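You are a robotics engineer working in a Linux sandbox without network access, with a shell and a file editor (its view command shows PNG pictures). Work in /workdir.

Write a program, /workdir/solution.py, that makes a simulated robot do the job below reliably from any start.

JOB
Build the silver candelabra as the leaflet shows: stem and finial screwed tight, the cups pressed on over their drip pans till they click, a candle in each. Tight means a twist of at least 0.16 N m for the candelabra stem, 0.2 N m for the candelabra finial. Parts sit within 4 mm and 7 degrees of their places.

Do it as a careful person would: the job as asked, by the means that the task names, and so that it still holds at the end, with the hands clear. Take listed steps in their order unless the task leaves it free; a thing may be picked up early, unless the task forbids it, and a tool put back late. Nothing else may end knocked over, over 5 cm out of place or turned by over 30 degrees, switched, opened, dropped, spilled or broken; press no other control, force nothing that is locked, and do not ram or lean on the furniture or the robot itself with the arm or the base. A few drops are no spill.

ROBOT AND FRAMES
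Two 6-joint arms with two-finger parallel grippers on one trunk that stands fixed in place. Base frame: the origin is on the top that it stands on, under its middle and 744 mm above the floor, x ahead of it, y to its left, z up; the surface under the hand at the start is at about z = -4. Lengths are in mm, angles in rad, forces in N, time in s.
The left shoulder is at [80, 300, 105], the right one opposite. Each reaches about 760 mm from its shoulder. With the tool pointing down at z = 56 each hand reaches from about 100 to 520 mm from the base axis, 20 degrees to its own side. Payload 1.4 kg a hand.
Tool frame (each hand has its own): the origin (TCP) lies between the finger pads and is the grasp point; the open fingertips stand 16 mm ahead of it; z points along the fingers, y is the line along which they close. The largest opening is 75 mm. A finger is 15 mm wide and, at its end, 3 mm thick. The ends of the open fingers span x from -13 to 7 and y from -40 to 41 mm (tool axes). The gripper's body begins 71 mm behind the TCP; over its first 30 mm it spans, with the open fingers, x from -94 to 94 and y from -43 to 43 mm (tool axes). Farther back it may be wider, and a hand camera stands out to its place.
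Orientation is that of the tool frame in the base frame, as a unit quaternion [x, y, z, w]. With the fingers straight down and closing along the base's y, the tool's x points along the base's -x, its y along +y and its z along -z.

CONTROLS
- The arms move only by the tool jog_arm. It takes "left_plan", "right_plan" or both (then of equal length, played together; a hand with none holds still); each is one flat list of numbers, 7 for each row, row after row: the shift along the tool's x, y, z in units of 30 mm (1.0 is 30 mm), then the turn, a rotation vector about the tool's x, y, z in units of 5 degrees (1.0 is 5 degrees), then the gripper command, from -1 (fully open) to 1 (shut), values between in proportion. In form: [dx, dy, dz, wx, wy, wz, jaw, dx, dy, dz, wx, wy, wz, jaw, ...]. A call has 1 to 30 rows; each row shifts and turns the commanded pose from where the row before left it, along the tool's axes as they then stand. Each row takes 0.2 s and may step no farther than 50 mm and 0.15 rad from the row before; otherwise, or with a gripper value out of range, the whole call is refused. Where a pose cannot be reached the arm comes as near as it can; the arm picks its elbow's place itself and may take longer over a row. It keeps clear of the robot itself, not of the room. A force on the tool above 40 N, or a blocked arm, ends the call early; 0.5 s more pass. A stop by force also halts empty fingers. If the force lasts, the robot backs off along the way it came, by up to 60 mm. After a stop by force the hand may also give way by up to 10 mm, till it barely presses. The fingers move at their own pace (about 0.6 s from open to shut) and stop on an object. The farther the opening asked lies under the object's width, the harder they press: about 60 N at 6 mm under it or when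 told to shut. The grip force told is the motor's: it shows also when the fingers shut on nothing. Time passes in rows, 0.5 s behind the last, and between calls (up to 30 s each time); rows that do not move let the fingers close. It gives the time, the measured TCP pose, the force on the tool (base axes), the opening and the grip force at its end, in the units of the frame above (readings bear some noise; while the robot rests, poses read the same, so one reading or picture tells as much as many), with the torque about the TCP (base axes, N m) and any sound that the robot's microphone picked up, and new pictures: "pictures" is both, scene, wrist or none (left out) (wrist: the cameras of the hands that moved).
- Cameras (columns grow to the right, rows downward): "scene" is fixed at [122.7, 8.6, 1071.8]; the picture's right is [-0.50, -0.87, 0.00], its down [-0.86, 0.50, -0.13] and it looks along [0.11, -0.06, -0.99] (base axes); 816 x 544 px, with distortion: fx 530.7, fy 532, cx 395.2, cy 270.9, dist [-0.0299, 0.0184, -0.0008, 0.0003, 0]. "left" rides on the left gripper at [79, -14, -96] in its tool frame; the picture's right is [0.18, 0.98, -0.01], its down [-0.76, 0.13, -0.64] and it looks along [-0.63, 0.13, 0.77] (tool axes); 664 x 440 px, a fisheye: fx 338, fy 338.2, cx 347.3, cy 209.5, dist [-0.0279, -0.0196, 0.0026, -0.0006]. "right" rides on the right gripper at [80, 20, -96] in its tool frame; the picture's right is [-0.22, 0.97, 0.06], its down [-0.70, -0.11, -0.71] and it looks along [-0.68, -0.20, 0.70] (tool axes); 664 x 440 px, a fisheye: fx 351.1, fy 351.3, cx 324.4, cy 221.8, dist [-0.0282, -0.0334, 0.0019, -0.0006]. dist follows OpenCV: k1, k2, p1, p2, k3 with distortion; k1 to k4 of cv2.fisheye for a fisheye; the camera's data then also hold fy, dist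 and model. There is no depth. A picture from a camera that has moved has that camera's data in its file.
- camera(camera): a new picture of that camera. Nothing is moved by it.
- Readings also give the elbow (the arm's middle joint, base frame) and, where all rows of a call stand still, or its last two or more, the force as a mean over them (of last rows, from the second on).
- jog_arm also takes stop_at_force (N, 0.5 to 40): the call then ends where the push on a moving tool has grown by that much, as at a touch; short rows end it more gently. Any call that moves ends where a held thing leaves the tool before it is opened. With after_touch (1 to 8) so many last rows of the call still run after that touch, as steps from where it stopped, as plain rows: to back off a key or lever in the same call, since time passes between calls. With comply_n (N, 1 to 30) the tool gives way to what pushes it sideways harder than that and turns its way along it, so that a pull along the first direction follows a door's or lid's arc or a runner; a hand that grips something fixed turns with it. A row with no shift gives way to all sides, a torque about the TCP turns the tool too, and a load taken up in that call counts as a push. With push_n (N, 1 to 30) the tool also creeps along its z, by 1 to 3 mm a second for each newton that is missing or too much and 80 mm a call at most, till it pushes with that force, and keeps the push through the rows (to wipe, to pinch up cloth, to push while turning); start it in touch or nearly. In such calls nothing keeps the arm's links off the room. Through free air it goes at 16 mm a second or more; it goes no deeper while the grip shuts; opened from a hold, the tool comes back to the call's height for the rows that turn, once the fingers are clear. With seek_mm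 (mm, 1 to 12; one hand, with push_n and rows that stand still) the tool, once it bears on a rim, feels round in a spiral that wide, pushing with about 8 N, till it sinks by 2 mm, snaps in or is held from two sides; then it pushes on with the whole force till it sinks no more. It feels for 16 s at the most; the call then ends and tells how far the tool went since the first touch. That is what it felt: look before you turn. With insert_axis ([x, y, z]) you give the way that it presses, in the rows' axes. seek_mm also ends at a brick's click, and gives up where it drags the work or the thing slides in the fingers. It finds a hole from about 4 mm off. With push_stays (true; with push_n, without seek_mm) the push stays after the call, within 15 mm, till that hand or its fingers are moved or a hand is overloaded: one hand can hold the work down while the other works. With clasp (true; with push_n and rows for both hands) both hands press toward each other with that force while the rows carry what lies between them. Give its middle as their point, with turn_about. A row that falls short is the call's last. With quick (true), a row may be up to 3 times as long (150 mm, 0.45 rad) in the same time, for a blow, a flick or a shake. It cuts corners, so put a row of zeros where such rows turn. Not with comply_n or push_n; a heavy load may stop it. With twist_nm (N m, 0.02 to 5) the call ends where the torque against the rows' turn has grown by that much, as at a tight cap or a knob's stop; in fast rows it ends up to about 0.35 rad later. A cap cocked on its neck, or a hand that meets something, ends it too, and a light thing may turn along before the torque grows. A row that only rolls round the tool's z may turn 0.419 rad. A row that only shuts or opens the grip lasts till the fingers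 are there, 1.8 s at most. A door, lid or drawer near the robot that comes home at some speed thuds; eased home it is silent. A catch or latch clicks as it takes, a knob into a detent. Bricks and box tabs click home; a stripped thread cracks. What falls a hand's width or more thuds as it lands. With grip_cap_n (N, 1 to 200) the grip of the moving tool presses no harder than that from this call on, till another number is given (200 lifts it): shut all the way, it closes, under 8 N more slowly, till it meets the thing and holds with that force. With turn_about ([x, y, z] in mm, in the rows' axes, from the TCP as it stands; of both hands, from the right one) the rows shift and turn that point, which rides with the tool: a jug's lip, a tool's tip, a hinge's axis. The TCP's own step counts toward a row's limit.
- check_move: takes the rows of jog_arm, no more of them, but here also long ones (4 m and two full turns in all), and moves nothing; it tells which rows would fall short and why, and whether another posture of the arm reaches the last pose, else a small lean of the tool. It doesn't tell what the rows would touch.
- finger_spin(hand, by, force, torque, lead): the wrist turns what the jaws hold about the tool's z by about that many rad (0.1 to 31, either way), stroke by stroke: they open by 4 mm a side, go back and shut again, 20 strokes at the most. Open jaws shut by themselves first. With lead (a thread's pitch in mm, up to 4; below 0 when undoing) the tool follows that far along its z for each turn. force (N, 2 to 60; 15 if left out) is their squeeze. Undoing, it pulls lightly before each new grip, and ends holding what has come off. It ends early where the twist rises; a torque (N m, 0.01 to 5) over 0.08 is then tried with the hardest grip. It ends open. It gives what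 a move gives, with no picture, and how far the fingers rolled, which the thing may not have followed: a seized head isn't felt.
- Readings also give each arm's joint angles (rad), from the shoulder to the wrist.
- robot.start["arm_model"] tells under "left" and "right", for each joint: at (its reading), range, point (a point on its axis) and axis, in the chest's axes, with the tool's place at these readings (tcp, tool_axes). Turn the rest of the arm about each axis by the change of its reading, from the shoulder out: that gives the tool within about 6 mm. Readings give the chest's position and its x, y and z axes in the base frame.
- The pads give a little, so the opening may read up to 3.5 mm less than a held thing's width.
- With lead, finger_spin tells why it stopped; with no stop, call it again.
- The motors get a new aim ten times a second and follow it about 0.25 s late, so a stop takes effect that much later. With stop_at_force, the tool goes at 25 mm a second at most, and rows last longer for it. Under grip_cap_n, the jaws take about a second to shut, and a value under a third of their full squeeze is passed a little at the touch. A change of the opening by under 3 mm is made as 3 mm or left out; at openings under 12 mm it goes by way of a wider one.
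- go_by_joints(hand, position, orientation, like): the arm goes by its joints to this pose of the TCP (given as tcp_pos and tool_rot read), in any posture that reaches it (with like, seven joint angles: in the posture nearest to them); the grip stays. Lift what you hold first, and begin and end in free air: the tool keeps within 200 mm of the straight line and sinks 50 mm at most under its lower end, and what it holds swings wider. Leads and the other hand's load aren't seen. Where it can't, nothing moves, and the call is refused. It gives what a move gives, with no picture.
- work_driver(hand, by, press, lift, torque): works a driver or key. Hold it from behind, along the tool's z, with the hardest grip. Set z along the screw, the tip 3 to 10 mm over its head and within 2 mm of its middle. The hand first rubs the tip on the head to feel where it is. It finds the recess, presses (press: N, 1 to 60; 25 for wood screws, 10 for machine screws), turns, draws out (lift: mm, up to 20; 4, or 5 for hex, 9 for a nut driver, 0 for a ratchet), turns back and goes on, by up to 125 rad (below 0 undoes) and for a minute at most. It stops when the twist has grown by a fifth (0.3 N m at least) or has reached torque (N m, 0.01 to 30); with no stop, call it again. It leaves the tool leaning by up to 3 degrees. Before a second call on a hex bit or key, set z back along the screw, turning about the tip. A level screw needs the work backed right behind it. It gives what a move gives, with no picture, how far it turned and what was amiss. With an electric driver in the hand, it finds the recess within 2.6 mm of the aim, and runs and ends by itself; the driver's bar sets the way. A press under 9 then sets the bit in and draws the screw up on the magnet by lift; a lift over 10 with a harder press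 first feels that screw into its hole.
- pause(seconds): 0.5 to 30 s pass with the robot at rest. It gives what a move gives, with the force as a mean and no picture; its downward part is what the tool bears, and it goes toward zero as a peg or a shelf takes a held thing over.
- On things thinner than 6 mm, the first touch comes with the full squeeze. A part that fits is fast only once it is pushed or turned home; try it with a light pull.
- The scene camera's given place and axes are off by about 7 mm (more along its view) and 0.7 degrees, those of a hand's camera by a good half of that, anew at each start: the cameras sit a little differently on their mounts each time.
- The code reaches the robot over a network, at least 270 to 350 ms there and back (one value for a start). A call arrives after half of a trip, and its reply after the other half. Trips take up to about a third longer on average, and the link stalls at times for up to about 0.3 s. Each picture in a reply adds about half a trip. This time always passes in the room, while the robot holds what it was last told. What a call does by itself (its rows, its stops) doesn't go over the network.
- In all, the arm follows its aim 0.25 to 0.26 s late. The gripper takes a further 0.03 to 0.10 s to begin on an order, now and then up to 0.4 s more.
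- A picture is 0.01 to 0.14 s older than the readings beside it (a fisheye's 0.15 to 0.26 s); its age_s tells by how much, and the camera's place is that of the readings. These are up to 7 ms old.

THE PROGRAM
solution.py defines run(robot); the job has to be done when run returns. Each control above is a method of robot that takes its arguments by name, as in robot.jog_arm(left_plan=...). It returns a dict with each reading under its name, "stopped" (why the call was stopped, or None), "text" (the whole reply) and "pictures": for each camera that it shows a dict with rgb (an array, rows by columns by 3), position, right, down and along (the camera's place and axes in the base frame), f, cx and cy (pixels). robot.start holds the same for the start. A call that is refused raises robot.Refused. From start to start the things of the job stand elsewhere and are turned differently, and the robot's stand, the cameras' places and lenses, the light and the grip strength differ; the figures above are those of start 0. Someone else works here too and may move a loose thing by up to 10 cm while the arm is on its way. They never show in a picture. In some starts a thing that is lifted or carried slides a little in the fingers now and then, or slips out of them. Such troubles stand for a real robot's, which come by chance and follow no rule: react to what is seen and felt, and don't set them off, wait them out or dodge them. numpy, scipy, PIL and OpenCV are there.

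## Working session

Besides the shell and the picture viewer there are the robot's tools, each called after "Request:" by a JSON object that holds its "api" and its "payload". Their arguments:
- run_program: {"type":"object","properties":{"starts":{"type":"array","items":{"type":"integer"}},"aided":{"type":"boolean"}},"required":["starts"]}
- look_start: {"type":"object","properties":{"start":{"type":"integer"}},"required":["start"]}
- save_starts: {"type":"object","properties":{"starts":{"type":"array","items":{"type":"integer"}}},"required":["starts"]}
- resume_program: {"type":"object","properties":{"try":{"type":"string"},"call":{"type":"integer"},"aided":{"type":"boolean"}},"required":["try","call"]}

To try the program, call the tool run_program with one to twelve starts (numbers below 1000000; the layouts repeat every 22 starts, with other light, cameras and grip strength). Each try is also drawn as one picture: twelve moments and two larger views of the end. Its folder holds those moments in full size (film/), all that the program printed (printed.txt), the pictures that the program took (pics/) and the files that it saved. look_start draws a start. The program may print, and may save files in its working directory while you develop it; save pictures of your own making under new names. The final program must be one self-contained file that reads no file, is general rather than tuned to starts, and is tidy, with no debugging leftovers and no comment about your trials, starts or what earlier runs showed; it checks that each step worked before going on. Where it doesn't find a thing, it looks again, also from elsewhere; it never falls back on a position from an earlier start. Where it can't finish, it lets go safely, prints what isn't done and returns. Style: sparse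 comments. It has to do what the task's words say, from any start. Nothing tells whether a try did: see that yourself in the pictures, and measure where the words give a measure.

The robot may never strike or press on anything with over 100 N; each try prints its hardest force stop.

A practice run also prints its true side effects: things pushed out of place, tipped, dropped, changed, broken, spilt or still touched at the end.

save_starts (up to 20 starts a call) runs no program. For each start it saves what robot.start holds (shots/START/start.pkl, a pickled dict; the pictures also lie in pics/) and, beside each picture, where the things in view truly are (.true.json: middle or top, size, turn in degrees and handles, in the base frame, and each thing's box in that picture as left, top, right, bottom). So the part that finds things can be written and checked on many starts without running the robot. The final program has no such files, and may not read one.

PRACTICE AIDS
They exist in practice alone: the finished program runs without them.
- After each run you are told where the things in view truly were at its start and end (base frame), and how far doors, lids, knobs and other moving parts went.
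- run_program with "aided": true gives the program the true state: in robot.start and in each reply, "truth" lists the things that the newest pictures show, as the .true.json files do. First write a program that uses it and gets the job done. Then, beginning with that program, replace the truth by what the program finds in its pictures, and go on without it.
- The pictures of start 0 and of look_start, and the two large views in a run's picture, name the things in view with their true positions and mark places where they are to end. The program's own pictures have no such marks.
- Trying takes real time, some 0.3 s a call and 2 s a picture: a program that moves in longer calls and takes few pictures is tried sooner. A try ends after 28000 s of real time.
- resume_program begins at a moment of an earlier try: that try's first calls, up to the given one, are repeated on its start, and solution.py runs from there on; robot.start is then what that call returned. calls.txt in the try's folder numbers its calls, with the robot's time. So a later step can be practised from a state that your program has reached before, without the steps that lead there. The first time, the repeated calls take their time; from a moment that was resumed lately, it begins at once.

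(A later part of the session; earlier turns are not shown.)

```bash
cd /workdir && cat src/80_joining.py
```

```text
# ---------------------------------------------------------------- putting parts together

# For each kind: where it sits on its host, how deep it goes in, how far above its place
# it comes to rest by itself, the height of its lower end, and whether that end is a peg.
JOINTS = {"stem": ((0, 0, 34), 13.5, 5.5, 0, False),
          "hub": ((0, 0, 85), 18.7, 0, 0, False),
          "finial": ((0, 0, 22), 12.5, 7.5, 0, False),
          "arm": ((SOCKET_RADIUS, 0, 22), 19.8, 0, -19.8, True),
          "pan": ((ARM_SPAN, 0, 23.5), 16.2, 0, 0, False),
          "cup": ((ARM_SPAN, 0, 25.8), 13.9, 2, 0, False),
          "candle": ((0, 0, 20), 18, 0, 0, True)}
HOVER, PITCH, DROOP, HARDEST_PRESS = 22.0, 1.25, 2.2 * DEG, 32
TIGHT = {"stem": 0.16, "finial": 0.2}


class Seat:
    def __init__(self, kind, host, turn=0.0):
        place, self.depth, self.proud, end, self.peg = JOINTS[kind]
        self.kind, self.host, self.tip = kind, host, end * UP
        self.offset = frame(about(2, turn)) @ frame(p=place)
        self.catch = 9 if kind == "pan" else min(3.5, (self.depth - self.proud) / 2)

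    @property
    def pose(self):
        return self.host.pose @ self.offset

    @property
    def mouth(self):
        return apply(self.pose, self.tip + self.depth * UP)

    @property
    def lift(self):
        """Where the part waits before it goes in; the arms keep away from the finial."""
        return self.pose[:3, :3] @ [8 * (self.kind == "arm"), 0, self.depth + HOVER + 12 * (self.kind == "hub")]

    def ghost(self):
        part = Part(self.kind, self.pose)
        part.seat, part.placed = self, True
        return part

    def miss(self, pose):
        """Where the part's lower end is, seen from where it belongs."""
        return apply(inv(self.pose) @ pose, self.tip) - self.tip

    def holds(self, pose):
        miss, askew = self.miss(pose), tilt(inv(self.pose) @ pose)
        return norm(miss[:2]) < 3 and miss[2] < self.proud + 3 and askew < (6 + self.proud) * DEG

    def take(self, part):
        """Books the part as placed, in the nearest pose that it can have here."""
        own = inv(self.pose) @ part.pose
        if self.kind == "arm":
            own = frame(about(2, heading(apply(own, (ARM_SPAN, 0, 15)))) @ about(1, DROOP))
        else:
            own = frame(about(2, heading(own[:, 0])), np.clip(own[2, 3], 0, self.proud) * UP)
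        part.placed, part.seat, part.pose = True, self, self.pose @ own


class Fitter(Hands):
    turned_back = 0.0

    def awkwardness(self, arm, seat, tools):
        """The cost of tool poses whose camera does not see the joint well, or that cannot press a cup home."""
        shape, tools = tools.shape[:-2], tools.reshape(-1, 4, 4)
        eyes, others = apply(tools, arm.mount[:3, 3]) + seat.depth * UP, [p for p in self.built() if p.top > seat.mouth[2] + 8]
        line = seat.mouth + (eyes - seat.mouth)[:, None] * np.linspace(0.08, 0.8, 12)[:, None]
        gap = self.room.distance(line, 10, [p for p in others if p is not seat.host]).min(1)
        cost = np.clip((6 - gap) / 3, 0, 3) + 3 * np.maximum(-unit(eyes - seat.mouth)[:, 2] - 0.1, 0)
        for k, q in enumerate(arm.inverse(tools)) if seat.kind == "cup" else ():
            if play(q) > 0:
                aim = arm.aim_for(q, np.zeros(6), -HARDEST_PRESS * UP)
                unfit = not np.abs(arm.inverse(arm.forward(aim)) - aim).max() < 1e-3
                cost[k] += min(crowding(elbow_room(arm, aim[None], 27)[0]), 5) + 5 * unfit + 20 * max(-play(aim), 0) + 3 * norm((aim - q)[4:])
        return cost.reshape(shape)

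    def anchor(self, views, seat, doubt=1.0, others=()):
        """Corrects where the views' hands are thought to be by where they see the seat. Returns the views that see it."""
        built = self.built()
        near = [p for p in built if p is seat.host or p.shape.distance(apply(inv(p.pose), [seat.mouth]))[0] < 20]
        groups = [[p, *self.resting_on(p)] for p in built if p.kind == "arm"]

        def match(views, group, free, centre, start=np.eye(4)):
            hiding = [*others, *(p.body for p in built if p not in group)]
            return fit(views, [p.body for p in group], start, free, hiding, centre, thin=1 + len(group) // 4)

        def align(view, group, shift, point, yaw=0.0):
            free = np.c_[freedom([shift, shift, shift / 2], 0.3, between(UP, unit(point - view.eye))), freedom(0, [0, 0, yaw])]
            change, score = match([view], group, free, point)
            if score > 0.12:
                view.pose = shifted(view.pose, point - apply(change, point))
                view.arm.correct(point - apply(change, point))
            return score

        def swivel(group, starts):
            middle, free = group[0].pose[:3, 3], freedom(0.8, [0.4, 0.4, 2.5])
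            tries = [match(views, group, free, middle, turned(np.eye(4), about(2, start * DEG), middle)) for start in starts]
            score, turn = max((score / (1 + abs(start) / 60), heading(change[:, 0])) for start, (change, score) in zip(starts, tries))
            return turned(np.eye(4), about(2, turn * (abs(turn) > DEG and score > 0.14)), middle)

        for view in views:
            align(view, built, 3 * doubt, np.r_[built[0].pose[:2, 3], seat.mouth[2]], 2.5 * bool(groups))
        if groups:
            self.shift_all(swivel(built, [0]))
        for group in groups:
            if seat.host in group:
                change = swivel(group, [0, -6, 6])
                for part in group:
                    part.pose = change @ part.pose
        return [view for view in views if align(view, near, 1.5, seat.mouth) > 0.14]

    def shift_all(self, change):
        self.turned_back += heading(change[:, 0])
        for part in self.built():
            part.pose = change @ part.pose

    def refit(self, views, free):
        """Finds the whole candelabra again after it may have shifted."""
        built = self.built()
        change, score = fit(views, [p.body for p in built], np.eye(4), free, centre=built[0].pose[:3, 3])
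        self.shift_all(change)
        return score

    def watch(self, arm, seat):
        """Brings the other hand's camera to where it sees the joint from the side."""
        helper, focus = arm.other, seat.mouth
        tool = seat.pose @ frame(p=seat.depth * UP) @ inv(arm.hold)
        own = unit(apply(tool, arm.mount[:3, 3]) - focus)
        seated = seat.pose @ inv(arm.hold)
        arm.next_postures = [q for q in arm.inverse(np.array([seated, seated @ BACK])) if play(q) > -0.5]

        def rate(eyes):
            way = unit(eyes - focus)
            return norm(eyes - focus) / 150 + 4 * (way @ own) ** 4 + 4 * (way[:, 2] - 0.5) ** 2

        Q, eyes, cost = (a[:60] for a in self.room.viewpoints(helper, focus, rate))
        if not len(Q):
            return None
        points = np.vstack([apply(tool @ arm.hold, arm.part.shape.sparse), apply(seat.host.pose, seat.host.shape.sparse)])
        weights = np.exp(-norm(points - focus) / 20)
        bodies = [*hand_bodies(tool, arm.opening), (Balls(*arm_balls(arm, arm.joints())), np.eye(4)),
                  *(p.body for p in self.built() if p is not seat.host)]
        hidden = [np.average(concealed(points, eye, bodies + hand_bodies(helper.forward(q), helper.opening), 3),
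                             weights=weights) for q, eye in zip(Q, eyes)]
        for k in np.argsort(cost + 8 * np.array(hidden))[:3]:
            with contextlib.suppress(Failed):
                self.move(helper, Q[k])
                return helper

    def gauge(self, arm, helper, seat, doubt=1.0):
        """Measures the held part against its seat."""
        views = [self.look(a) for a in (arm, helper) if a]
        seeing = self.anchor(views, seat, doubt, [(arm.part.shape, arm.pose() @ arm.hold)])
        if not seeing:
            raise Lost(seat.host, seat.host.centre)
        self.find_hold(arm, views if views[-1] in seeing else views[:1], doubt)

    def engage(self, arm, helper, seat, tried):
        """Lands the part tilted a little short of the mouth and slides it till its edge catches."""
        def tool(aside, height, leaning):
            where = seat.tip + aside + (seat.depth + height) * UP
            lean = rotation(np.cross(UP, way) * (7 if seat.peg else -7) * DEG * leaning)
            return seat.pose @ frame(lean, where) @ frame(p=-seat.tip) @ inv(arm.hold)

        def tip():
            return apply(arm.hold, seat.tip)

        def here():
            return seat.miss(arm.pose() @ arm.hold) - seat.depth * UP

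        def go(path, push):
            arm.follow(arm.towards(path, tip()), push, tip(), rest=1)

        ways = []
        for turn in (-45, 45, 0, -90, 90) if seat.kind == "arm" else range(0, 360, 45):
            way = about(2, turn * DEG)[:, 0]
            Q = arm.inverse(np.array([tool(-3 * way, 4, 1), tool(4 * way, -5, 1)]))
            cost = strain(Q).max()
            if cost < 99:
                cost += crowding(self.room.clearance(arm, Q, arm.opening, self.built()).min() - 0.5)
            ways.append((cost + sum((way @ old + 0.2) ** 2 for old in tried) + len(ways) / 100, way))
        way = min(ways, key=first)[1]
        tried.append(way)

        short, push = -(2.2 + 0.3 * len(tried)), 1.3 + 0.5 * len(tried)
        for height in (24, 3.5) if seat.kind == "hub" and len(tried) == 1 else (3.5,):
            start = tool(short * way * (seat.kind != "hub"), height, 1)
            path = arm.line(start, 5, point=tip())
            arm.follow(path)
            arm.learn(path[-1])
            arm.trim(start, tip(), (2, 2, 2, 3, 3, 3), 2)
        self.gauge(arm, helper, seat, 0.6)
        arm.trim(tool(short * way, 3, 1), tip())
        self.report(arm, seat, "start")
        for depth in (2, 4, 6):
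            go([tool(short * way, h, 1) for h in np.linspace(here()[2], -depth, 5)[1:]], [0, 0, 0.5, 1.2])
            if here()[2] < 0.7:
                break
        self.report(arm, seat, "landed")
        level = min(1 - depth, here()[2])
        for steps in (np.linspace(short, 1.5, 5), (2.5, 3.5), (4.5, 5.5), (6.5, 7.5)):
            if here()[2] < -max(seat.catch, 3.5) or here() @ way > 1 + len(tried) / 2:
                break
            go([tool(s * way, level, 1) for s in steps], push)
            self.report(arm, seat, "slid")
        aside, height = here() * [1, 1, 0], here()[2]
        aside *= min(1, 3 / norm(aside))
        go([tool(aside + 2 * (1 - t) * way, height - 1 - 3 * t, 1 - t) for t in np.linspace(0, 1, 7)[1:]], push + 0.2)
        self.report(arm, seat, "upright")
        return here()[2] < -min(2.8, seat.catch) and norm(here()[:2]) < 9

    def sink(self, arm, seat, push):
        """Pushes the engaged part down, rocking it where it sticks. Returns how high it stays."""
        rocking, miss = 0, seat.miss(arm.pose() @ arm.hold)
        for _ in range(12):
            before = miss[2]
            step = np.clip(before - seat.proud + 1, 1, 3 if rocking else 7)
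            self.rock(arm, seat.pose @ frame(p=miss), seat.tip, step, 2 * rocking, push + rocking)
            self.report(arm, seat, f"sink {rocking}")
            miss = seat.miss(arm.pose() @ arm.hold)
            rocking = 0 if miss[2] < before - 1.2 else rocking + 1
            if miss[2] < -4 or norm(miss[:2]) > 7 or rocking > 2 * (miss[2] > seat.proud + 1.5 and seat.kind != "pan"):
                break
        return miss[2]

    def clicked(self):
        """Tells if there has been a click since the last asking."""
        sounds = "".join(arm.sounds for arm in self.arms)
        for arm in self.arms:
            arm.sounds = ""
        return "snap" in sounds or "click" in sounds

    def send_home(self, arm, helper, seat):
        """Pushes the engaged part down and tells if it is in."""
        for push in (3, 5):
            felt = self.sink(arm, seat, push)
            self.gauge(arm, helper, seat)
            self.report(arm, seat, "seen")
            miss, askew = seat.miss(arm.part.pose), tilt(inv(seat.pose) @ arm.part.pose)
            leeway, height = 5.5 if seat.peg else 11, (felt + 2 * miss[2]) / 3
            if askew > 15 * DEG or norm(miss[:2]) > leeway or miss[2] < -leeway or height > seat.depth - seat.catch:
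                return False
            if height < seat.proud + 2.5:
                break
        return height < (seat.depth + seat.proud) / 2

    def insert(self, arm, seat, expected):
        """Brings the held part to its seat, puts it in and lets go."""
        part, tried = arm.part, []

        def check_hold(cost):
            if cost > min(expected + 4 + 3 * part.moves, 25):
                raise Failed(f"the {part.kind} sits badly in the fingers")

        arm.correct(-arm.correction)
        check_hold(self.turn_for(arm, seat.pose, seat.lift, functools.partial(self.awkwardness, arm, seat)))
        self.reach(arm, shifted(seat.pose, seat.lift) @ inv(arm.hold))
        helper = self.watch(arm, seat)
        self.clicked()
        self.gauge(arm, helper, seat)
        for _ in range(6):
            check_hold(hold_costs(self.room, arm, part, seat.pose, seat.lift, holds=inv(arm.hold)[None, None]).min() - 2)
            if self.engage(arm, helper, seat, tried) and self.send_home(arm, helper, seat):
                break
            arm.follow(arm.line(shifted(arm.pose(), (seat.depth + 6 - seat.miss(arm.pose() @ arm.hold)[2]) * UP), 4), rest=0)
        else:
            raise Failed(f"the {part.kind} does not go in")
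        if part.kind == "cup":
            part.fast, helper = self.clicked() or self.press(arm, seat), None
        self.let_go(arm)
        self.check_seat(part, seat, [self.look(a) for a in (arm, helper) if a])

    def check_seat(self, part, seat, views):
        """Sees how the part has come to sit."""
        part.placed, part.pose = False, seat.pose @ frame(p=(not part.fast) * seat.proud * UP)
        views = self.anchor(views, seat, 1, [part.body]) or views
        part.pose, score = fit(views, *part.body, freedom([0.7, 0.7, 3], [2.5, 2.5, 3]), self.neighbours(part), seat.tip)
        if score < 0.7 * PLAIN[part.kind]:
            raise Lost(part, part.centre)
        if not (part.fast or seat.holds(part.pose)):
            raise Failed(f"the {part.kind} does not sit right")
        seat.take(part)

    def grip_for_turning(self, part):
        """The arm, the grasp and the widest range of headings through which it can turn the part."""
        grasps, options = GRASPS[part.kind], []
        for arm, k in itertools.product(self.arms, range(grasps.proper.sum())):
            turns = heading(part.centre - arm.base) - np.arange(-180, 180, 5) * DEG
            tools = frame(about(2, turns), part.seat.pose[:3, 3] + 3 * UP) @ grasps.poses[k, 0]
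            Q = arm.inverse(tools)
            good = strain(Q) < 0.6
            if good.any():
                good[good] = self.room.clearance(arm, Q[good], grasps.width[k] + 14) > 1
            for run, in ndimage.find_objects(ndimage.label(good)[0]):
                span = np.arange(run.start, run.stop)[max(0, (run.stop - run.start - 36) // 2):][:36]
                if len(span) > 5 and strain(arm.inverse(tools[span[len(span) // 2]] @ BACK)) < 3:
                    options.append((len(span) - 4 * grasps.cost[k], arm, k, turns[span[:-1]]))
        if not options:
            raise Stuck(f"no hand can turn the {part.kind}")
        return max(options, key=first)[1:]

    def approach(self, arm, tool, seat):
        """Brings the empty hand to a pose near the seat, and finds the seat from there."""
        self.park(arm.other)
        self.reach(arm, tool)
        if not self.anchor([self.look(arm)], seat):
            raise Lost(seat.host, seat.host.centre)

    def screw(self, part):
        """Turns the part stroke by stroke till it is snug, then slowly till the twist is enough."""
        arm, k, turns = self.grip_for_turning(part)
        grasps, seat, half = GRASPS[part.kind], part.seat, len(turns) // 2
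        height, now, snug, twists = np.clip(seat.miss(part.pose)[2], 0, 8), turns[half], False, []

        def tool(turn):
            return frame(about(2, turn), seat.pose[:3, 3] + height * UP) @ grasps.poses[k, 0]

        def swing(start, end, push=0.0, rest=0, **options):
            arm.follow(arm.rows_through(arm.inverse(tool(np.linspace(start, end, 14)))), push, rest=rest, **options)

        arm.jaw = grasps.width[k] + 14
        self.approach(arm, tool(now) @ BACK, seat)
        arm.follow(arm.line(tool(now), 10), rest=0)
        for _ in range(int(10 * 2 * np.pi / np.ptp(turns)) + 5):
            stroke = turns[max(0, half - 4):half + 5] if snug else turns
            swing(now, stroke[0])
            arm.settle()
            arm.grip(0, 200)
            if abs(arm.opening - grasps.width[k]) > 4:
                self.let_go(arm, grasps.width[k] + 20)
                raise Lost(part, part.centre)
            if snug:
                felt = [0]
                for start, end in zip(stroke, stroke[1:]):
                    if np.mean(felt[-2:]) < 0.42:
                        swing(start, end, rest=1)
                        felt.append(arm.torque[2])
                twists.append(np.max(np.add(felt[1:], felt[:-1])) / 2)
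                snug = twists[-1] > 0.15
                self.report(arm, seat, f"felt {felt}")
            else:
                try:
                    swing(turns[0], turns[-1], 1.5, twist_nm=min(0.22 + 0.04 * len(twists), 0.34))
                    snug = arm.torque[2] > 0.25
                except Failed:
                    snug = "torque" in (arm.reply["stopped"] or "")
            now = turns[np.argmin(norm(arm.inverse(tool(turns)) - arm.joints()))]
            self.report(arm, seat, f"stroke {(stroke[0] - now) / DEG:.0f}")
            height = max(0, height - (stroke[0] - now) / (2 * np.pi) * PITCH) * (not snug)
            arm.grip(grasps.width[k] + 14)
            if not arm.aim_known:
                arm.settle()
            part.fast = bool(twists) and twists[-1] > max(TIGHT[part.kind] + 0.06, 0.44 - 0.06 * len(twists))
            if part.fast:
                break
        swing(now, turns[half])
        arm.follow(arm.line(tool(turns[half]) @ BACK, 10))
        part.pose, view = seat.pose, self.look(arm)
        self.refit([view], freedom([3, 3, 0], [0, 0, 10 * (part.kind == "finial")]))
        self.check_seat(part, seat, [view])
        part.fast &= seat.miss(part.pose)[2] < 2
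        if not part.fast:
            raise Failed(f"the {part.kind} is not tight")
        part.pose, self.turned_back = seat.pose, 0.0

    def drag(self, site):
        """Slides the foot over the table by its stem, pushing just as hard as it takes."""
        (foot, stem), options = self.built(), []
        shift = (site - foot.centre) * [1, 1, 0]
        for arm in self.arms:
            cost = sum(hold_costs(self.room, arm, stem, shifted(stem.pose, t * shift), 50 * unit(shift), GRASPS["stem"].proper)
                       for t in (0, 0.5, 1))
            options.append((cost.min(), arm, np.unravel_index(cost.argmin(), cost.shape)))
        cost, arm, grasp = min(options, key=first)
        if cost == np.inf:
            raise Failed("no hand can shift the foot")
        self.take_hold(arm, stem, grasp)
        start, way, push, gone, stem.fast = arm.pose(), unit(shift), 3.0, 0.0, False
        with contextlib.suppress(Failed):
            for _ in range(30):
                if gone < norm(shift) - 6:
                    ahead = min(gone + 16, norm(shift))
                    arm.follow(arm.line(shifted(start, ahead * way), 5), push, way=way)
                    gone = (arm.pose() - start)[:3, 3] @ way
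                    push = np.clip(push + (ahead - gone) / 10, 0, 20)
                    self.report(arm, None, f"drag {gone} {push}")
        self.shift_all(frame(p=difference(start, arm.pose())[:3] * [1, 1, 0]))
        self.let_go(arm, arm.width + 30)

    def press(self, arm, seat):
        """Pushes the held cup down ever harder. Tells if it clicked."""
        self.park(arm.other)
        pose, force, done = seat.pose @ frame(p=seat.miss(arm.pose() @ arm.hold)), 4, False
        arm.part.presses += 1
        try:
            while not done and force < HARDEST_PRESS and arm.opening > arm.width - 3:
                self.rock(arm, pose @ frame(p=(0.08 * force, 0, -0.17 * force)), seat.tip, 1, 2 * (force > 10), (force, force + 4))
                force, done = force + 4, self.clicked()
                self.report(arm, seat, f"press {force}")
            self.rock(arm, pose, seat.tip, 0, 0, (force, force / 2))
            self.rock(arm, pose, seat.tip, 0, 0, (force / 2, 1))
        except Lost:
            raise
        except Failed:
            arm.settle()
        return done or self.clicked()

    def press_again(self, cup):
        grasps, seat, options = GRASPS["cup"], cup.seat, []
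        for arm in self.arms:
            cost = hold_costs(self.room, arm, cup, cup.pose, 0 * UP, grasps.proper)
            cost += self.awkwardness(arm, seat, cup.pose @ grasps.poses[grasps.proper]) + cup.presses * self.room.rng.random(cost.shape)
            options.append((cost.min(), arm, np.unravel_index(cost.argmin(), cost.shape)))
        cost, arm, grasp = min(options, key=first)
        if cost == np.inf:
            raise Stuck("no hand can press the cup")
        self.take_hold(arm, cup, grasp)
        cup.fast = self.press(arm, seat)
        self.let_go(arm)
        self.check_seat(cup, seat, [self.look(arm)])
```

```bash
cd /workdir && cat src/90_planning.py
```

```text
# ---------------------------------------------------------------- planning

HOSTS = {"stem": "foot", "hub": "stem", "finial": "hub", "arm": "hub", "pan": "arm", "cup": "arm", "candle": "cup"}
STAGE = {kind: k for k, kind in enumerate(["foot", *HOSTS])}
STEADY = {"arm": [80, -80], "cup": [0, 77], "pan": [0], "candle": [0]}
DETOUR, TOPPLE = 3.0, 3.0


def seats_for(kind, parts, hub_turn=0.0):
    """The seats for that kind, each with the part that sits in it."""
    turns = np.arange(4) * np.pi / 2 if kind == "arm" else [hub_turn * (kind == "hub")]
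    seats = [Seat(kind, host, turn) for host in parts if host.placed and host.kind == HOSTS[kind] for turn in turns]
    return [(seat, next((p for p in parts if p.kind == kind and norm(seat.miss(p.pose) * [1, 1, 0.4]) < 14), None)) for seat in seats]


def steady(kind):
    """Some of the poses in which a part can be left lying or standing."""
    poses = resting(kind)[0]
    angles = np.round(np.arctan2(poses[:, 2, 1], poses[:, 2, 2]) / DEG)
    return np.vstack([poses[angles == a][::max(1, (angles == a).sum() // 12)] for a in STEADY.get(kind, RESTS[kind])])


class Stops:
    """Poses to set a part down in on its way. Their costs are rough till they come into question."""

    def __init__(self, room, part, poses, fees, wanted):
        self.room, self.part, self.poses, self.fees, self.wanted = room, part, poses, fees, wanted
        self.costs, self.exact = None, np.zeros(len(poses), bool)

    def cost(self, pose, roughly):
        return np.float32([hold_costs(self.room, arm, self.part, pose, 30 * UP, self.wanted, roughly=roughly).min(-1) for arm in self.room.arms])

    def best(self, source, goal, topple=np.inf):
        """The cost by way of the best stop, its pose, and the cost of each hold there. No pose means toppling."""
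        if self.costs is None:
            self.costs = np.array([self.cost(pose, True) for pose in self.poses])
        while True:
            there, onward = ((self.costs + end[:, self.wanted]).min((1, 2)) for end in (source, goal))
            toppled = topple + (self.costs.min(2) + source.min(1)).min(1)
            total = np.minimum(there, toppled) + np.minimum(onward, HOPELESS) + self.fees
            k = total.argmin()
            if self.exact[k] and toppled[k] < there[k]:
                return total[k], None, goal
            if self.exact[k]:
                costs = np.full(source.shape, np.inf)
                costs[:, self.wanted] = self.costs[k]
                return total[k], self.poses[k], costs
            self.costs[k], self.exact[k] = self.cost(self.poses[k], False), True

    def toppling(self, source, goal):
        """Like best, for a tipped pose from which the part falls into a good stop."""
        fees = self.fees + (self.costs + goal[:, self.wanted]).min((1, 2)) + (self.costs.min(2) + source.min(1)).min(1)
        shape, grasps, face = self.part.shape, GRASPS[self.part.kind], self.poses[fees.argmin()][2, :3].round()
        level = lying(shape, between(face, UP))
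        tips, skin = [], apply(level, shape.sparse)
        for (angle, fee), drop, turn in itertools.product(((56, 0), (64, 0.3), (71, 1)), (0, 8, 16), range(0, 360, 15)):
            R = rotation(angle * DEG * about(2, turn * DEG)[0])
            corner = skin[np.argmin(skin @ R[2])]
            tip = shifted(turned(level, R, corner), (drop - corner[2]) * UP)
            tools, fee = tip @ grasps.poses, fee + (drop + apply(tip, shape.centre)[2]) / 20
            cost = crowding(lowest(tools, grasps.opening[:, None]) / 6) + 4 * tools[..., 2, 1] ** 2 + 2 * (1 + tools[..., 2, 2]) ** 3
            cost = cost.min(1) + source.min(0)
            tips.append((cost.min() + fee, fee, tip, np.argsort(cost)[:8]))
        tips = sorted(tips, key=first)[:8]
        good = [k for k in np.argsort(fees) if self.poses[k][2, :3] @ face > 0.9][:30]
        sites = [frame(about(2, heading(pose[:3, :3] @ level[0, :3])), [*apply(pose, shape.centre)[:2], self.room.table])
                 for pose in self.poses]
        poses, fees = zip(*[(sites[k] @ tip, fees[k] + fee) for k in good for _, fee, tip, _ in tips])
        stops = Stops(self.room, self.part, poses, np.array(fees), np.unique([holds for *_, holds in tips]))
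        return stops.best(source, np.zeros(source.shape))


class Builder(Fitter):
    def __init__(self, robot):
        super().__init__(robot)
        self.grudges = {kind: np.zeros((2, len(g.cost))) for kind, g in GRASPS.items()}
        self.hub_turn, self.lane, self.sites = 0.0, [], []

    def looking_ahead(self, kind):
        """The room as it will be once all parts of that kind are on."""
        parts = self.built()
        for stage in list(HOSTS)[:STAGE[kind]]:
            parts += [seat.ghost() for seat, sitter in seats_for(stage, parts, self.hub_turn) if sitter is None]
        return self.room.imagining(parts + [p for p in self.room.parts if STAGE[p.kind] > STAGE[kind] and not p.placed])

    def pick_costs(self, part):
        grasps, racked = GRASPS[part.kind], part.kind == "arm" and tilt(part.pose) < 0.3 and part.centre[2] < 70
        lift = (130 if racked else lift_for(part)) * UP
        costs = np.array([hold_costs(self.room, arm, part, part.pose, lift) for arm in self.arms])
        return costs + (np.where(grasps.proper, 0.3, 1 + 3 * racked) * grasps.cost + self.grudges[part.kind])[..., None]

    def seat_costs(self, seat, part, wanted=True):
        grasps = GRASPS[seat.kind]
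        costs, wanted = np.full((2, len(grasps.cost)), np.inf), grasps.proper & wanted
        for arm, row in zip(self.arms, costs):
            cost = hold_costs(self.room, arm, part, seat.pose, seat.lift, wanted, margin=0.09)
            cost[cost < np.inf] += self.awkwardness(arm, seat, seat.pose @ grasps.poses[wanted][cost < np.inf])
            row[wanted] = (cost + cost ** 2 / 4).min(-1)
        return costs + 0.7 * grasps.cost

    def outlook(self, hub_turn):
        """How hard the seats will be to reach with the hub turned like that."""
        @functools.cache
        def arm_cost(k, *beside):
            with self.room.imagining([p for p in self.room.parts if p not in arms] + [arms[j] for j in beside]):
                return min(self.seat_costs(arms[k].seat, arms[k], abs(GRASPS["arm"].poses[:, 0, 1, 1]) < 0.1).min(), HOPELESS)

        self.hub_turn = hub_turn
        with self.looking_ahead("arm"):
            arms = [p for p in self.built() if p.kind == "arm"]
            total = min(sum(arm_cost(k, *sorted(j for j in order[:n] if (j - k) % 2)) for n, k in enumerate(order))
                        for order in itertools.permutations(range(4)))
        for kind in ("hub", "pan", "cup", "candle"):
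            with self.looking_ahead(kind):
                total += sum(min(self.seat_costs(p.seat, p).min(), HOPELESS) for p in self.built() if p.kind == kind)
        return total

    def space(self, parts):
        """For each map cell, how far it is to the table's rim, a fixed thing or one of those parts."""
        taken = footprint(parts + self.room.fixtures, 2) | ~grown(self.ground.top, -50)
        return ndimage.distance_transform_edt(~(taken | np.kron(self.room.heights > 0, np.ones((4, 4), bool)))) * STEP

    def free_spots(self, part):
        """Spots of the table that have room for the part, each with a fee."""
        cells, space = table_grid(STEP, self.room.table), self.space([p for p in self.room.parts if p is not part])
        away = np.min([norm((cells - point)[..., :2]) for point in [self.built()[0].centre, *self.lane]], 0)
        reaches = [norm((cells - arm.base)[..., :2]) for arm in self.arms]
        fee = (np.maximum(part.shape.radius + 45 - np.minimum(space, away - 95), 0) / 25) ** 2 + (away / 450) ** 2
        fee += np.maximum(100 - cells[..., 0], 0) / 40 + np.maximum(170 - norm(cells), 0) / 25
        spots = []
        for reach in reaches * 3 + [np.maximum(*reaches)] * 3:
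            cell = np.unravel_index(np.argmin(fee + ((reach - 340) / 130) ** 2), fee.shape)
            spots.append((DETOUR + fee[cell], cells[cell]))
            fee[norm(cells - cells[cell]) < 70] += 20
        return spots

    def stops(self, part, ends):
        poses, fees = zip(*[(shifted(rest, spot), fee) for fee, spot in self.free_spots(part) for rest in steady(part.kind)])
        return Stops(self.room, part, poses, np.array(fees), np.unique([np.argsort(end, axis=1)[:, :40] for end in ends]))

    def in_lane(self, lane):
        return [p for p in self.room.parts if not p.placed and norm((apply(p.pose, p.shape.sparse) - lane[:, None])[..., :2]).min() < 76]

    def find_lane(self):
        """A straight way over the table to where the seats are easier to reach."""
        home, space, options = self.built()[0].centre, self.space([]), []
        for length, turn in itertools.product((70, 120, 180), range(-90, 91, 15)):
            shift = length * about(2, turn * DEG)[0]
            lane = np.linspace(home, home + shift, 9)[1:]
            if space[map_cell(lane)].min() > min(space[map_cell(home)], 78):
                self.shift_all(frame(p=shift))
                cost = min(map(self.outlook, np.arange(3) * np.pi / 6)) + 200 / (space[map_cell(lane[-1])] - 50)
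                self.shift_all(frame(p=-shift))
                options.append((cost + DETOUR * len(self.in_lane(lane)) + self.room.rng.random(), lane))
        return min(options, key=first, default=(0, []))[1]

    def weigh_site(self):
        """Chooses the hub's turn for where the foot stands, and a lane to move it along if that is a bad spot."""
        home, turns = self.built()[0].centre, np.arange(9) * np.pi / 18
        if not self.sites or norm(home - self.sites[-1]) > 20:
            costs = np.array([self.outlook(turn) for turn in turns])
            self.lane = self.find_lane() if costs.min() > 15 + 8 * len(self.sites) else []
            self.hub_turn = turns[np.argmin(8 * np.log(costs) + np.log(np.roll(costs, 1) * np.roll(costs, -1)))]
            self.sites.append(home)

    def shift_foot(self):
        """Clears the lane, or moves the foot along it."""
        for part in self.in_lane(self.lane):
            if part.moves < 3 and (picks := self.pick_costs(part)).min() < 12:
                return self.set_aside(part, picks)
        self.drag(self.lane[-1])
        self.inspect()

    def carry(self, part, picks, place, costs):
        """Takes the part to a seat or to a pose on the table."""
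        grasps = GRASPS[part.kind]
        total = picks + costs[..., None]
        if total.min() == np.inf:
            raise Stuck(f"no hand can move the {part.kind}")
        side, *grasp = np.unravel_index(total.argmin(), total.shape)
        alike = np.exp(-4 * ((grasps.poses[:, 0] - grasps.poses[grasp[0], 0])[:, :3, :3] ** 2).sum((1, 2)))
        self.grudges[part.kind][side] += 0.3 + alike
        self.pick(self.arms[side], part, tuple(grasp))
        if isinstance(place, Seat):
            self.insert(self.arms[side], place, costs[side, grasp[0]])
        else:
            self.set_down(self.arms[side], place)
        self.grudges[part.kind][:] = 0

    def set_down(self, arm, *poses):
        """Puts the held part down in that pose, or else as best it can."""
        def best(options):
            return min([(fee + drop / 3 + self.turn_for(arm, shifted(pose, drop * UP)), shifted(pose, drop * UP))
                        for fee, pose in options for drop in (0, 6, 14)], key=first, default=(np.inf, None))

        arm.correct(-arm.correction)
        part, (cost, pose) = arm.part, best([(0, pose) for pose in poses])
        if cost > 14:
            spots = [(fee + 2 * self.room.rng.random(), spot) for fee, spot in self.free_spots(part)]
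            rests = [(fee, shifted(rest, spot)) for fee, spot in spots for rest in steady(part.kind)]
            rests.sort(key=lambda rest: rest[0] + self.turn_for(arm, shifted(rest[1], 6 * UP), roughly=True))
            hanging = [(fee + 8, shifted(lying(part.shape, about(2, heading(spot - arm.base)) @ FLIP @ arm.hold[:3, :3]), spot))
                       for fee, spot in spots]
            pose = best(rests[:15] + hanging)[1]
        self.turn_for(arm, pose)
        self.put_down(arm, pose)

    def aside(self, part, source):
        """A free spot where the part is easy to get at, and the cost of each hold there."""
        proper = np.where([GRASPS[part.kind].proper] * 2, GRASPS[part.kind].cost, np.inf)
        return self.stops(part, [source, proper]).best(source, proper)[1:]

    def set_aside(self, part, picks):
        self.carry(part, picks, *self.aside(part, picks.min(-1)))

    def make_room(self, kind):
        """Moves a part away that would be hard to get at under the growing candelabra. Tells if it did."""
        for part in self.room.parts:
            if not part.placed and STAGE[part.kind] >= STAGE[kind] + (NEEDED[kind] == 1) and norm(part.centre - self.built()[0].centre) < 260:
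                with self.looking_ahead(part.kind):
                    later = self.pick_costs(part).min()
                if later > 4 + 4 * part.moves ** 2 and (picks := self.pick_costs(part)).min() < min(later - 3, 8):
                    self.set_aside(part, picks)
                    return True
        return False

    def unblock(self, part, cost):
        """Moves a neighbour away that keeps the hand from the part. Tells if it did."""
        near = [p for p in self.room.parts if p is not part and not p.placed and norm(p.centre - part.centre) < 220]
        near, options = sorted(near, key=lambda p: norm(p.centre - part.centre) - p.top)[:5], []
        for group in [*itertools.combinations(near, 1), *itertools.combinations(near, 2)]:
            with self.room.imagining([p for p in self.room.parts if p not in group]):
                options.append((self.pick_costs(part).min() + DETOUR * len(group), group))
        for total, group in sorted(options, key=first)[:4]:
            picks, other = min(((self.pick_costs(p), p) for p in group), key=lambda o: o[0].min())
            if total + picks.min() < min(cost, 60) - 4 * other.moves ** 2:
                self.set_aside(other, picks)
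                return True
        return False

    def next_move(self, kind):
        """The first step of the easiest way to seat all parts of that kind: a part, its next place, the costs there."""
        seats, sitters = zip(*seats_for(kind, self.room.parts, self.hub_turn))
        sources = {p: self.pick_costs(p).min(-1) for p in self.room.parts if p.kind == kind and not p.placed}
        every, others = frozenset(range(len(seats))), [p for p in self.room.parts if p.kind != kind]

        @functools.cache
        def goal(k, filled):
            with self.room.imagining(others + [seats[j].ghost() for j in filled]):
                return self.seat_costs(seats[k], seats[k].ghost())

        @functools.cache
        def way(part, k, filled):
            source, end = sources[part], goal(k, filled)
            direct = ((source + end).min(), seats[k], end)
            if direct[0] <= DETOUR + source.min() + end.min():
                return direct
            cost, *stop = stops.best(source, end, TOPPLE if kind in ("arm", "pan") else np.inf)
            return min(direct, (cost + 2 * part.moves ** 2, *stop), key=first)

        @functools.cache
        def plan(loose, filled):
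            options = []
            for k in every - filled if loose else ():
                for part in {sitters[k]} & loose or loose:
                    cost, *place = way(part, k, filled)
                    rest = plan(loose - {part}, filled | {k})[0]
                    options.append((min(cost, 999) * (1 + len(loose) / 50) + rest, part, *place))
            return min(options, key=first, default=(0,))

        taken = frozenset(k for k in every if sitters[k] and sitters[k].placed)
        ends = [*sources.values(), *(goal(k, filled - {k}) for k in every for filled in (taken, every))]
        stops = self.stops(next(iter(sources)), ends)
        part, place, costs = plan(frozenset(sources), taken)[1:]
        if place is None:
            source = sources[part]
            place, costs = min((stops.toppling(source + only, costs) for only in ([[0], [99]], [[99], [0]])), key=first)[1:]
            if (source + costs).min() > source.min() + 6 + 10 * part.moves:
                place, costs = self.aside(part, source)
        return part, place, costs

    def install(self, kind):
        part, place, costs = self.next_move(kind)
        picks = self.pick_costs(part)
        if not part.examined and (picks.min() > 2 or part.merit < 1.15):
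            self.examine(part)
        elif picks.min() < 4 or not self.unblock(part, picks.min()):
            self.carry(part, picks, place, costs)

    def inspect(self):
        """Finds the candelabra again, and gives up the parts that are no longer on it."""
        built = self.built()
        views = self.peek(np.mean([p.centre for p in built], 0), 3, 260, 0.6)
        if self.refit(views, freedom([4, 4, 0.5], [0, 0, 6 * (len(built) > 2)])) < 0.15:
            foot, away = built[0], norm(table_grid(STEP, 0)[..., :2] - built[0].centre[:2])
            views += self.peek(foot.centre, 3, 300)
            for found in sum(Chart(self.ground, views).search({"foot": 1}, self.room.fixtures, np.float32(away > 190)), [])[:1]:
                self.shift_all(frame(p=(found.centre - foot.centre) * [1, 1, 0]))
            self.refit(views, freedom([2, 2, 0.5], [0, 0, 20 * (len(built) > 2)]))
        for part in built[1:]:
            if fit(views, *part.body, freedom(1.5, 1.5), self.neighbours(part))[1] < 0.6 * PLAIN[part.kind]:
                self.room.parts = [p for p in self.room.parts if p not in [part, *self.resting_on(part)]]
        for kind in HOSTS:
            for seat, sitter in seats_for(kind, self.room.parts, self.hub_turn):
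                if sitter is None and self.missing()[kind]:
                    self.look_into(seat, views)

    def look_into(self, seat, views):
        """Finds a lost part that has stayed in or on its seat."""
        chart, rng, options = Chart(self.ground, []), self.room.rng, []
        chart.views = views
        for spread in np.linspace(0, 1, 14):
            turn = rotation(spread * rng.normal(0, [0.25, 0.25, 0.4]))
            part = Part(seat.kind, seat.pose @ shifted(turned(np.eye(4), turn, seat.tip), spread * rng.uniform(0, seat.depth) * UP))
            options.append((chart.merit(part, self.built()) - spread / 10, part))
        merit, part = max(options, key=first)
        if merit > 1.1:
            part.merit = merit
            self.room.parts.append(part)
            if seat.holds(part.pose):
                seat.take(part)

    def next_kind(self):
        return next((kind for kind in HOSTS if sum(p.kind == kind for p in self.built()) < NEEDED[kind]), None)

    def slack(self, next_kind):
        """A part that sits but is not fast. If the top has turned back, the finial tightens both threads again."""
        for part in self.built():
            if part.kind in ("stem", "finial", "cup") and not part.fast and part.presses < 3:
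                return part
            if part.kind == "finial" and next_kind in ("arm", "pan") and self.turned_back > 12 * DEG:
                return part

    def recover(self, trouble):
        if isinstance(trouble, Lost) and not trouble.part.placed and trouble.part in self.room.parts:
            self.room.parts.remove(trouble.part)
            self.doubt += 0.12 * (norm(table_grid(STEP, self.room.table + 15) - trouble.where) < 30)
        for arm in self.arms:
            if not arm.aim_known:
                arm.settle()
            if arm.part is None and self.room.clearance(arm, arm.joints()[None], arm.opening)[0] < 2:
                with contextlib.suppress(Failed):
                    self.let_go(arm)
        for arm in self.arms:
            if arm.part is not None:
                self.park(arm.other)
                with contextlib.suppress(Failed):
                    arm.follow(arm.line(shifted(arm.pose(), 25 * UP), 6))
                self.set_down(arm)
        if not isinstance(trouble, Lost) or trouble.part.placed or trouble.where[2] > self.room.table + 70:
            self.inspect()
        if any(self.missing().values()):
            self.find_again(trouble.where if isinstance(trouble, Lost) else self.built()[0].centre)

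    def build(self):
        self.explore()
        if self.missing()["foot"]:
            raise Stuck("the foot is not to be found")
        trouble, failures = None, 0
        for _ in range(150):
            try:
                if trouble:
                    self.recover(trouble)
                trouble, kind = None, self.next_kind()
                slack = self.slack(kind)
                if kind in ("stem", "hub"):
                    self.weigh_site()
                if slack:
                    (self.press_again if slack.kind == "cup" else self.screw)(slack)
                elif kind == "hub" and len(self.lane):
                    self.shift_foot()
                elif kind is None:
                    self.inspect()
                    if self.next_kind() is None:
                        return
                elif all(p.placed for p in self.room.parts if p.kind == kind):
                    failures += 8
                    raise Failed(f"a {kind} is not to be found")
                elif not self.make_room(kind):
                    self.install(kind)
            except Failed as error:
                print(error)
                trouble, failures = error, failures + 1
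            if failures > 30:
                break
        raise Stuck("too much has gone wrong")

    def withdraw(self):
        for arm in self.arms:
            with contextlib.suppress(Failed):
                if arm.part is not None:
                    self.set_down(arm)
        for arm in self.arms:
            with contextlib.suppress(Failed):
                self.park(arm)


def run(robot):
    builder = Builder(robot)
    try:
        builder.build()
        print("The candelabra is built.")
    except (Stuck, Failed, robot.Refused) as error:
        done = [p.kind for p in builder.built() if p.fast or p.kind not in ("stem", "finial", "cup")]
        left = [f"{count - done.count(kind)} {kind}" for kind, count in NEEDED.items() if done.count(kind) < count]
        print(f"Stopped, as {error}. Not done: {', '.join(left)}.")
    builder.withdraw()
```

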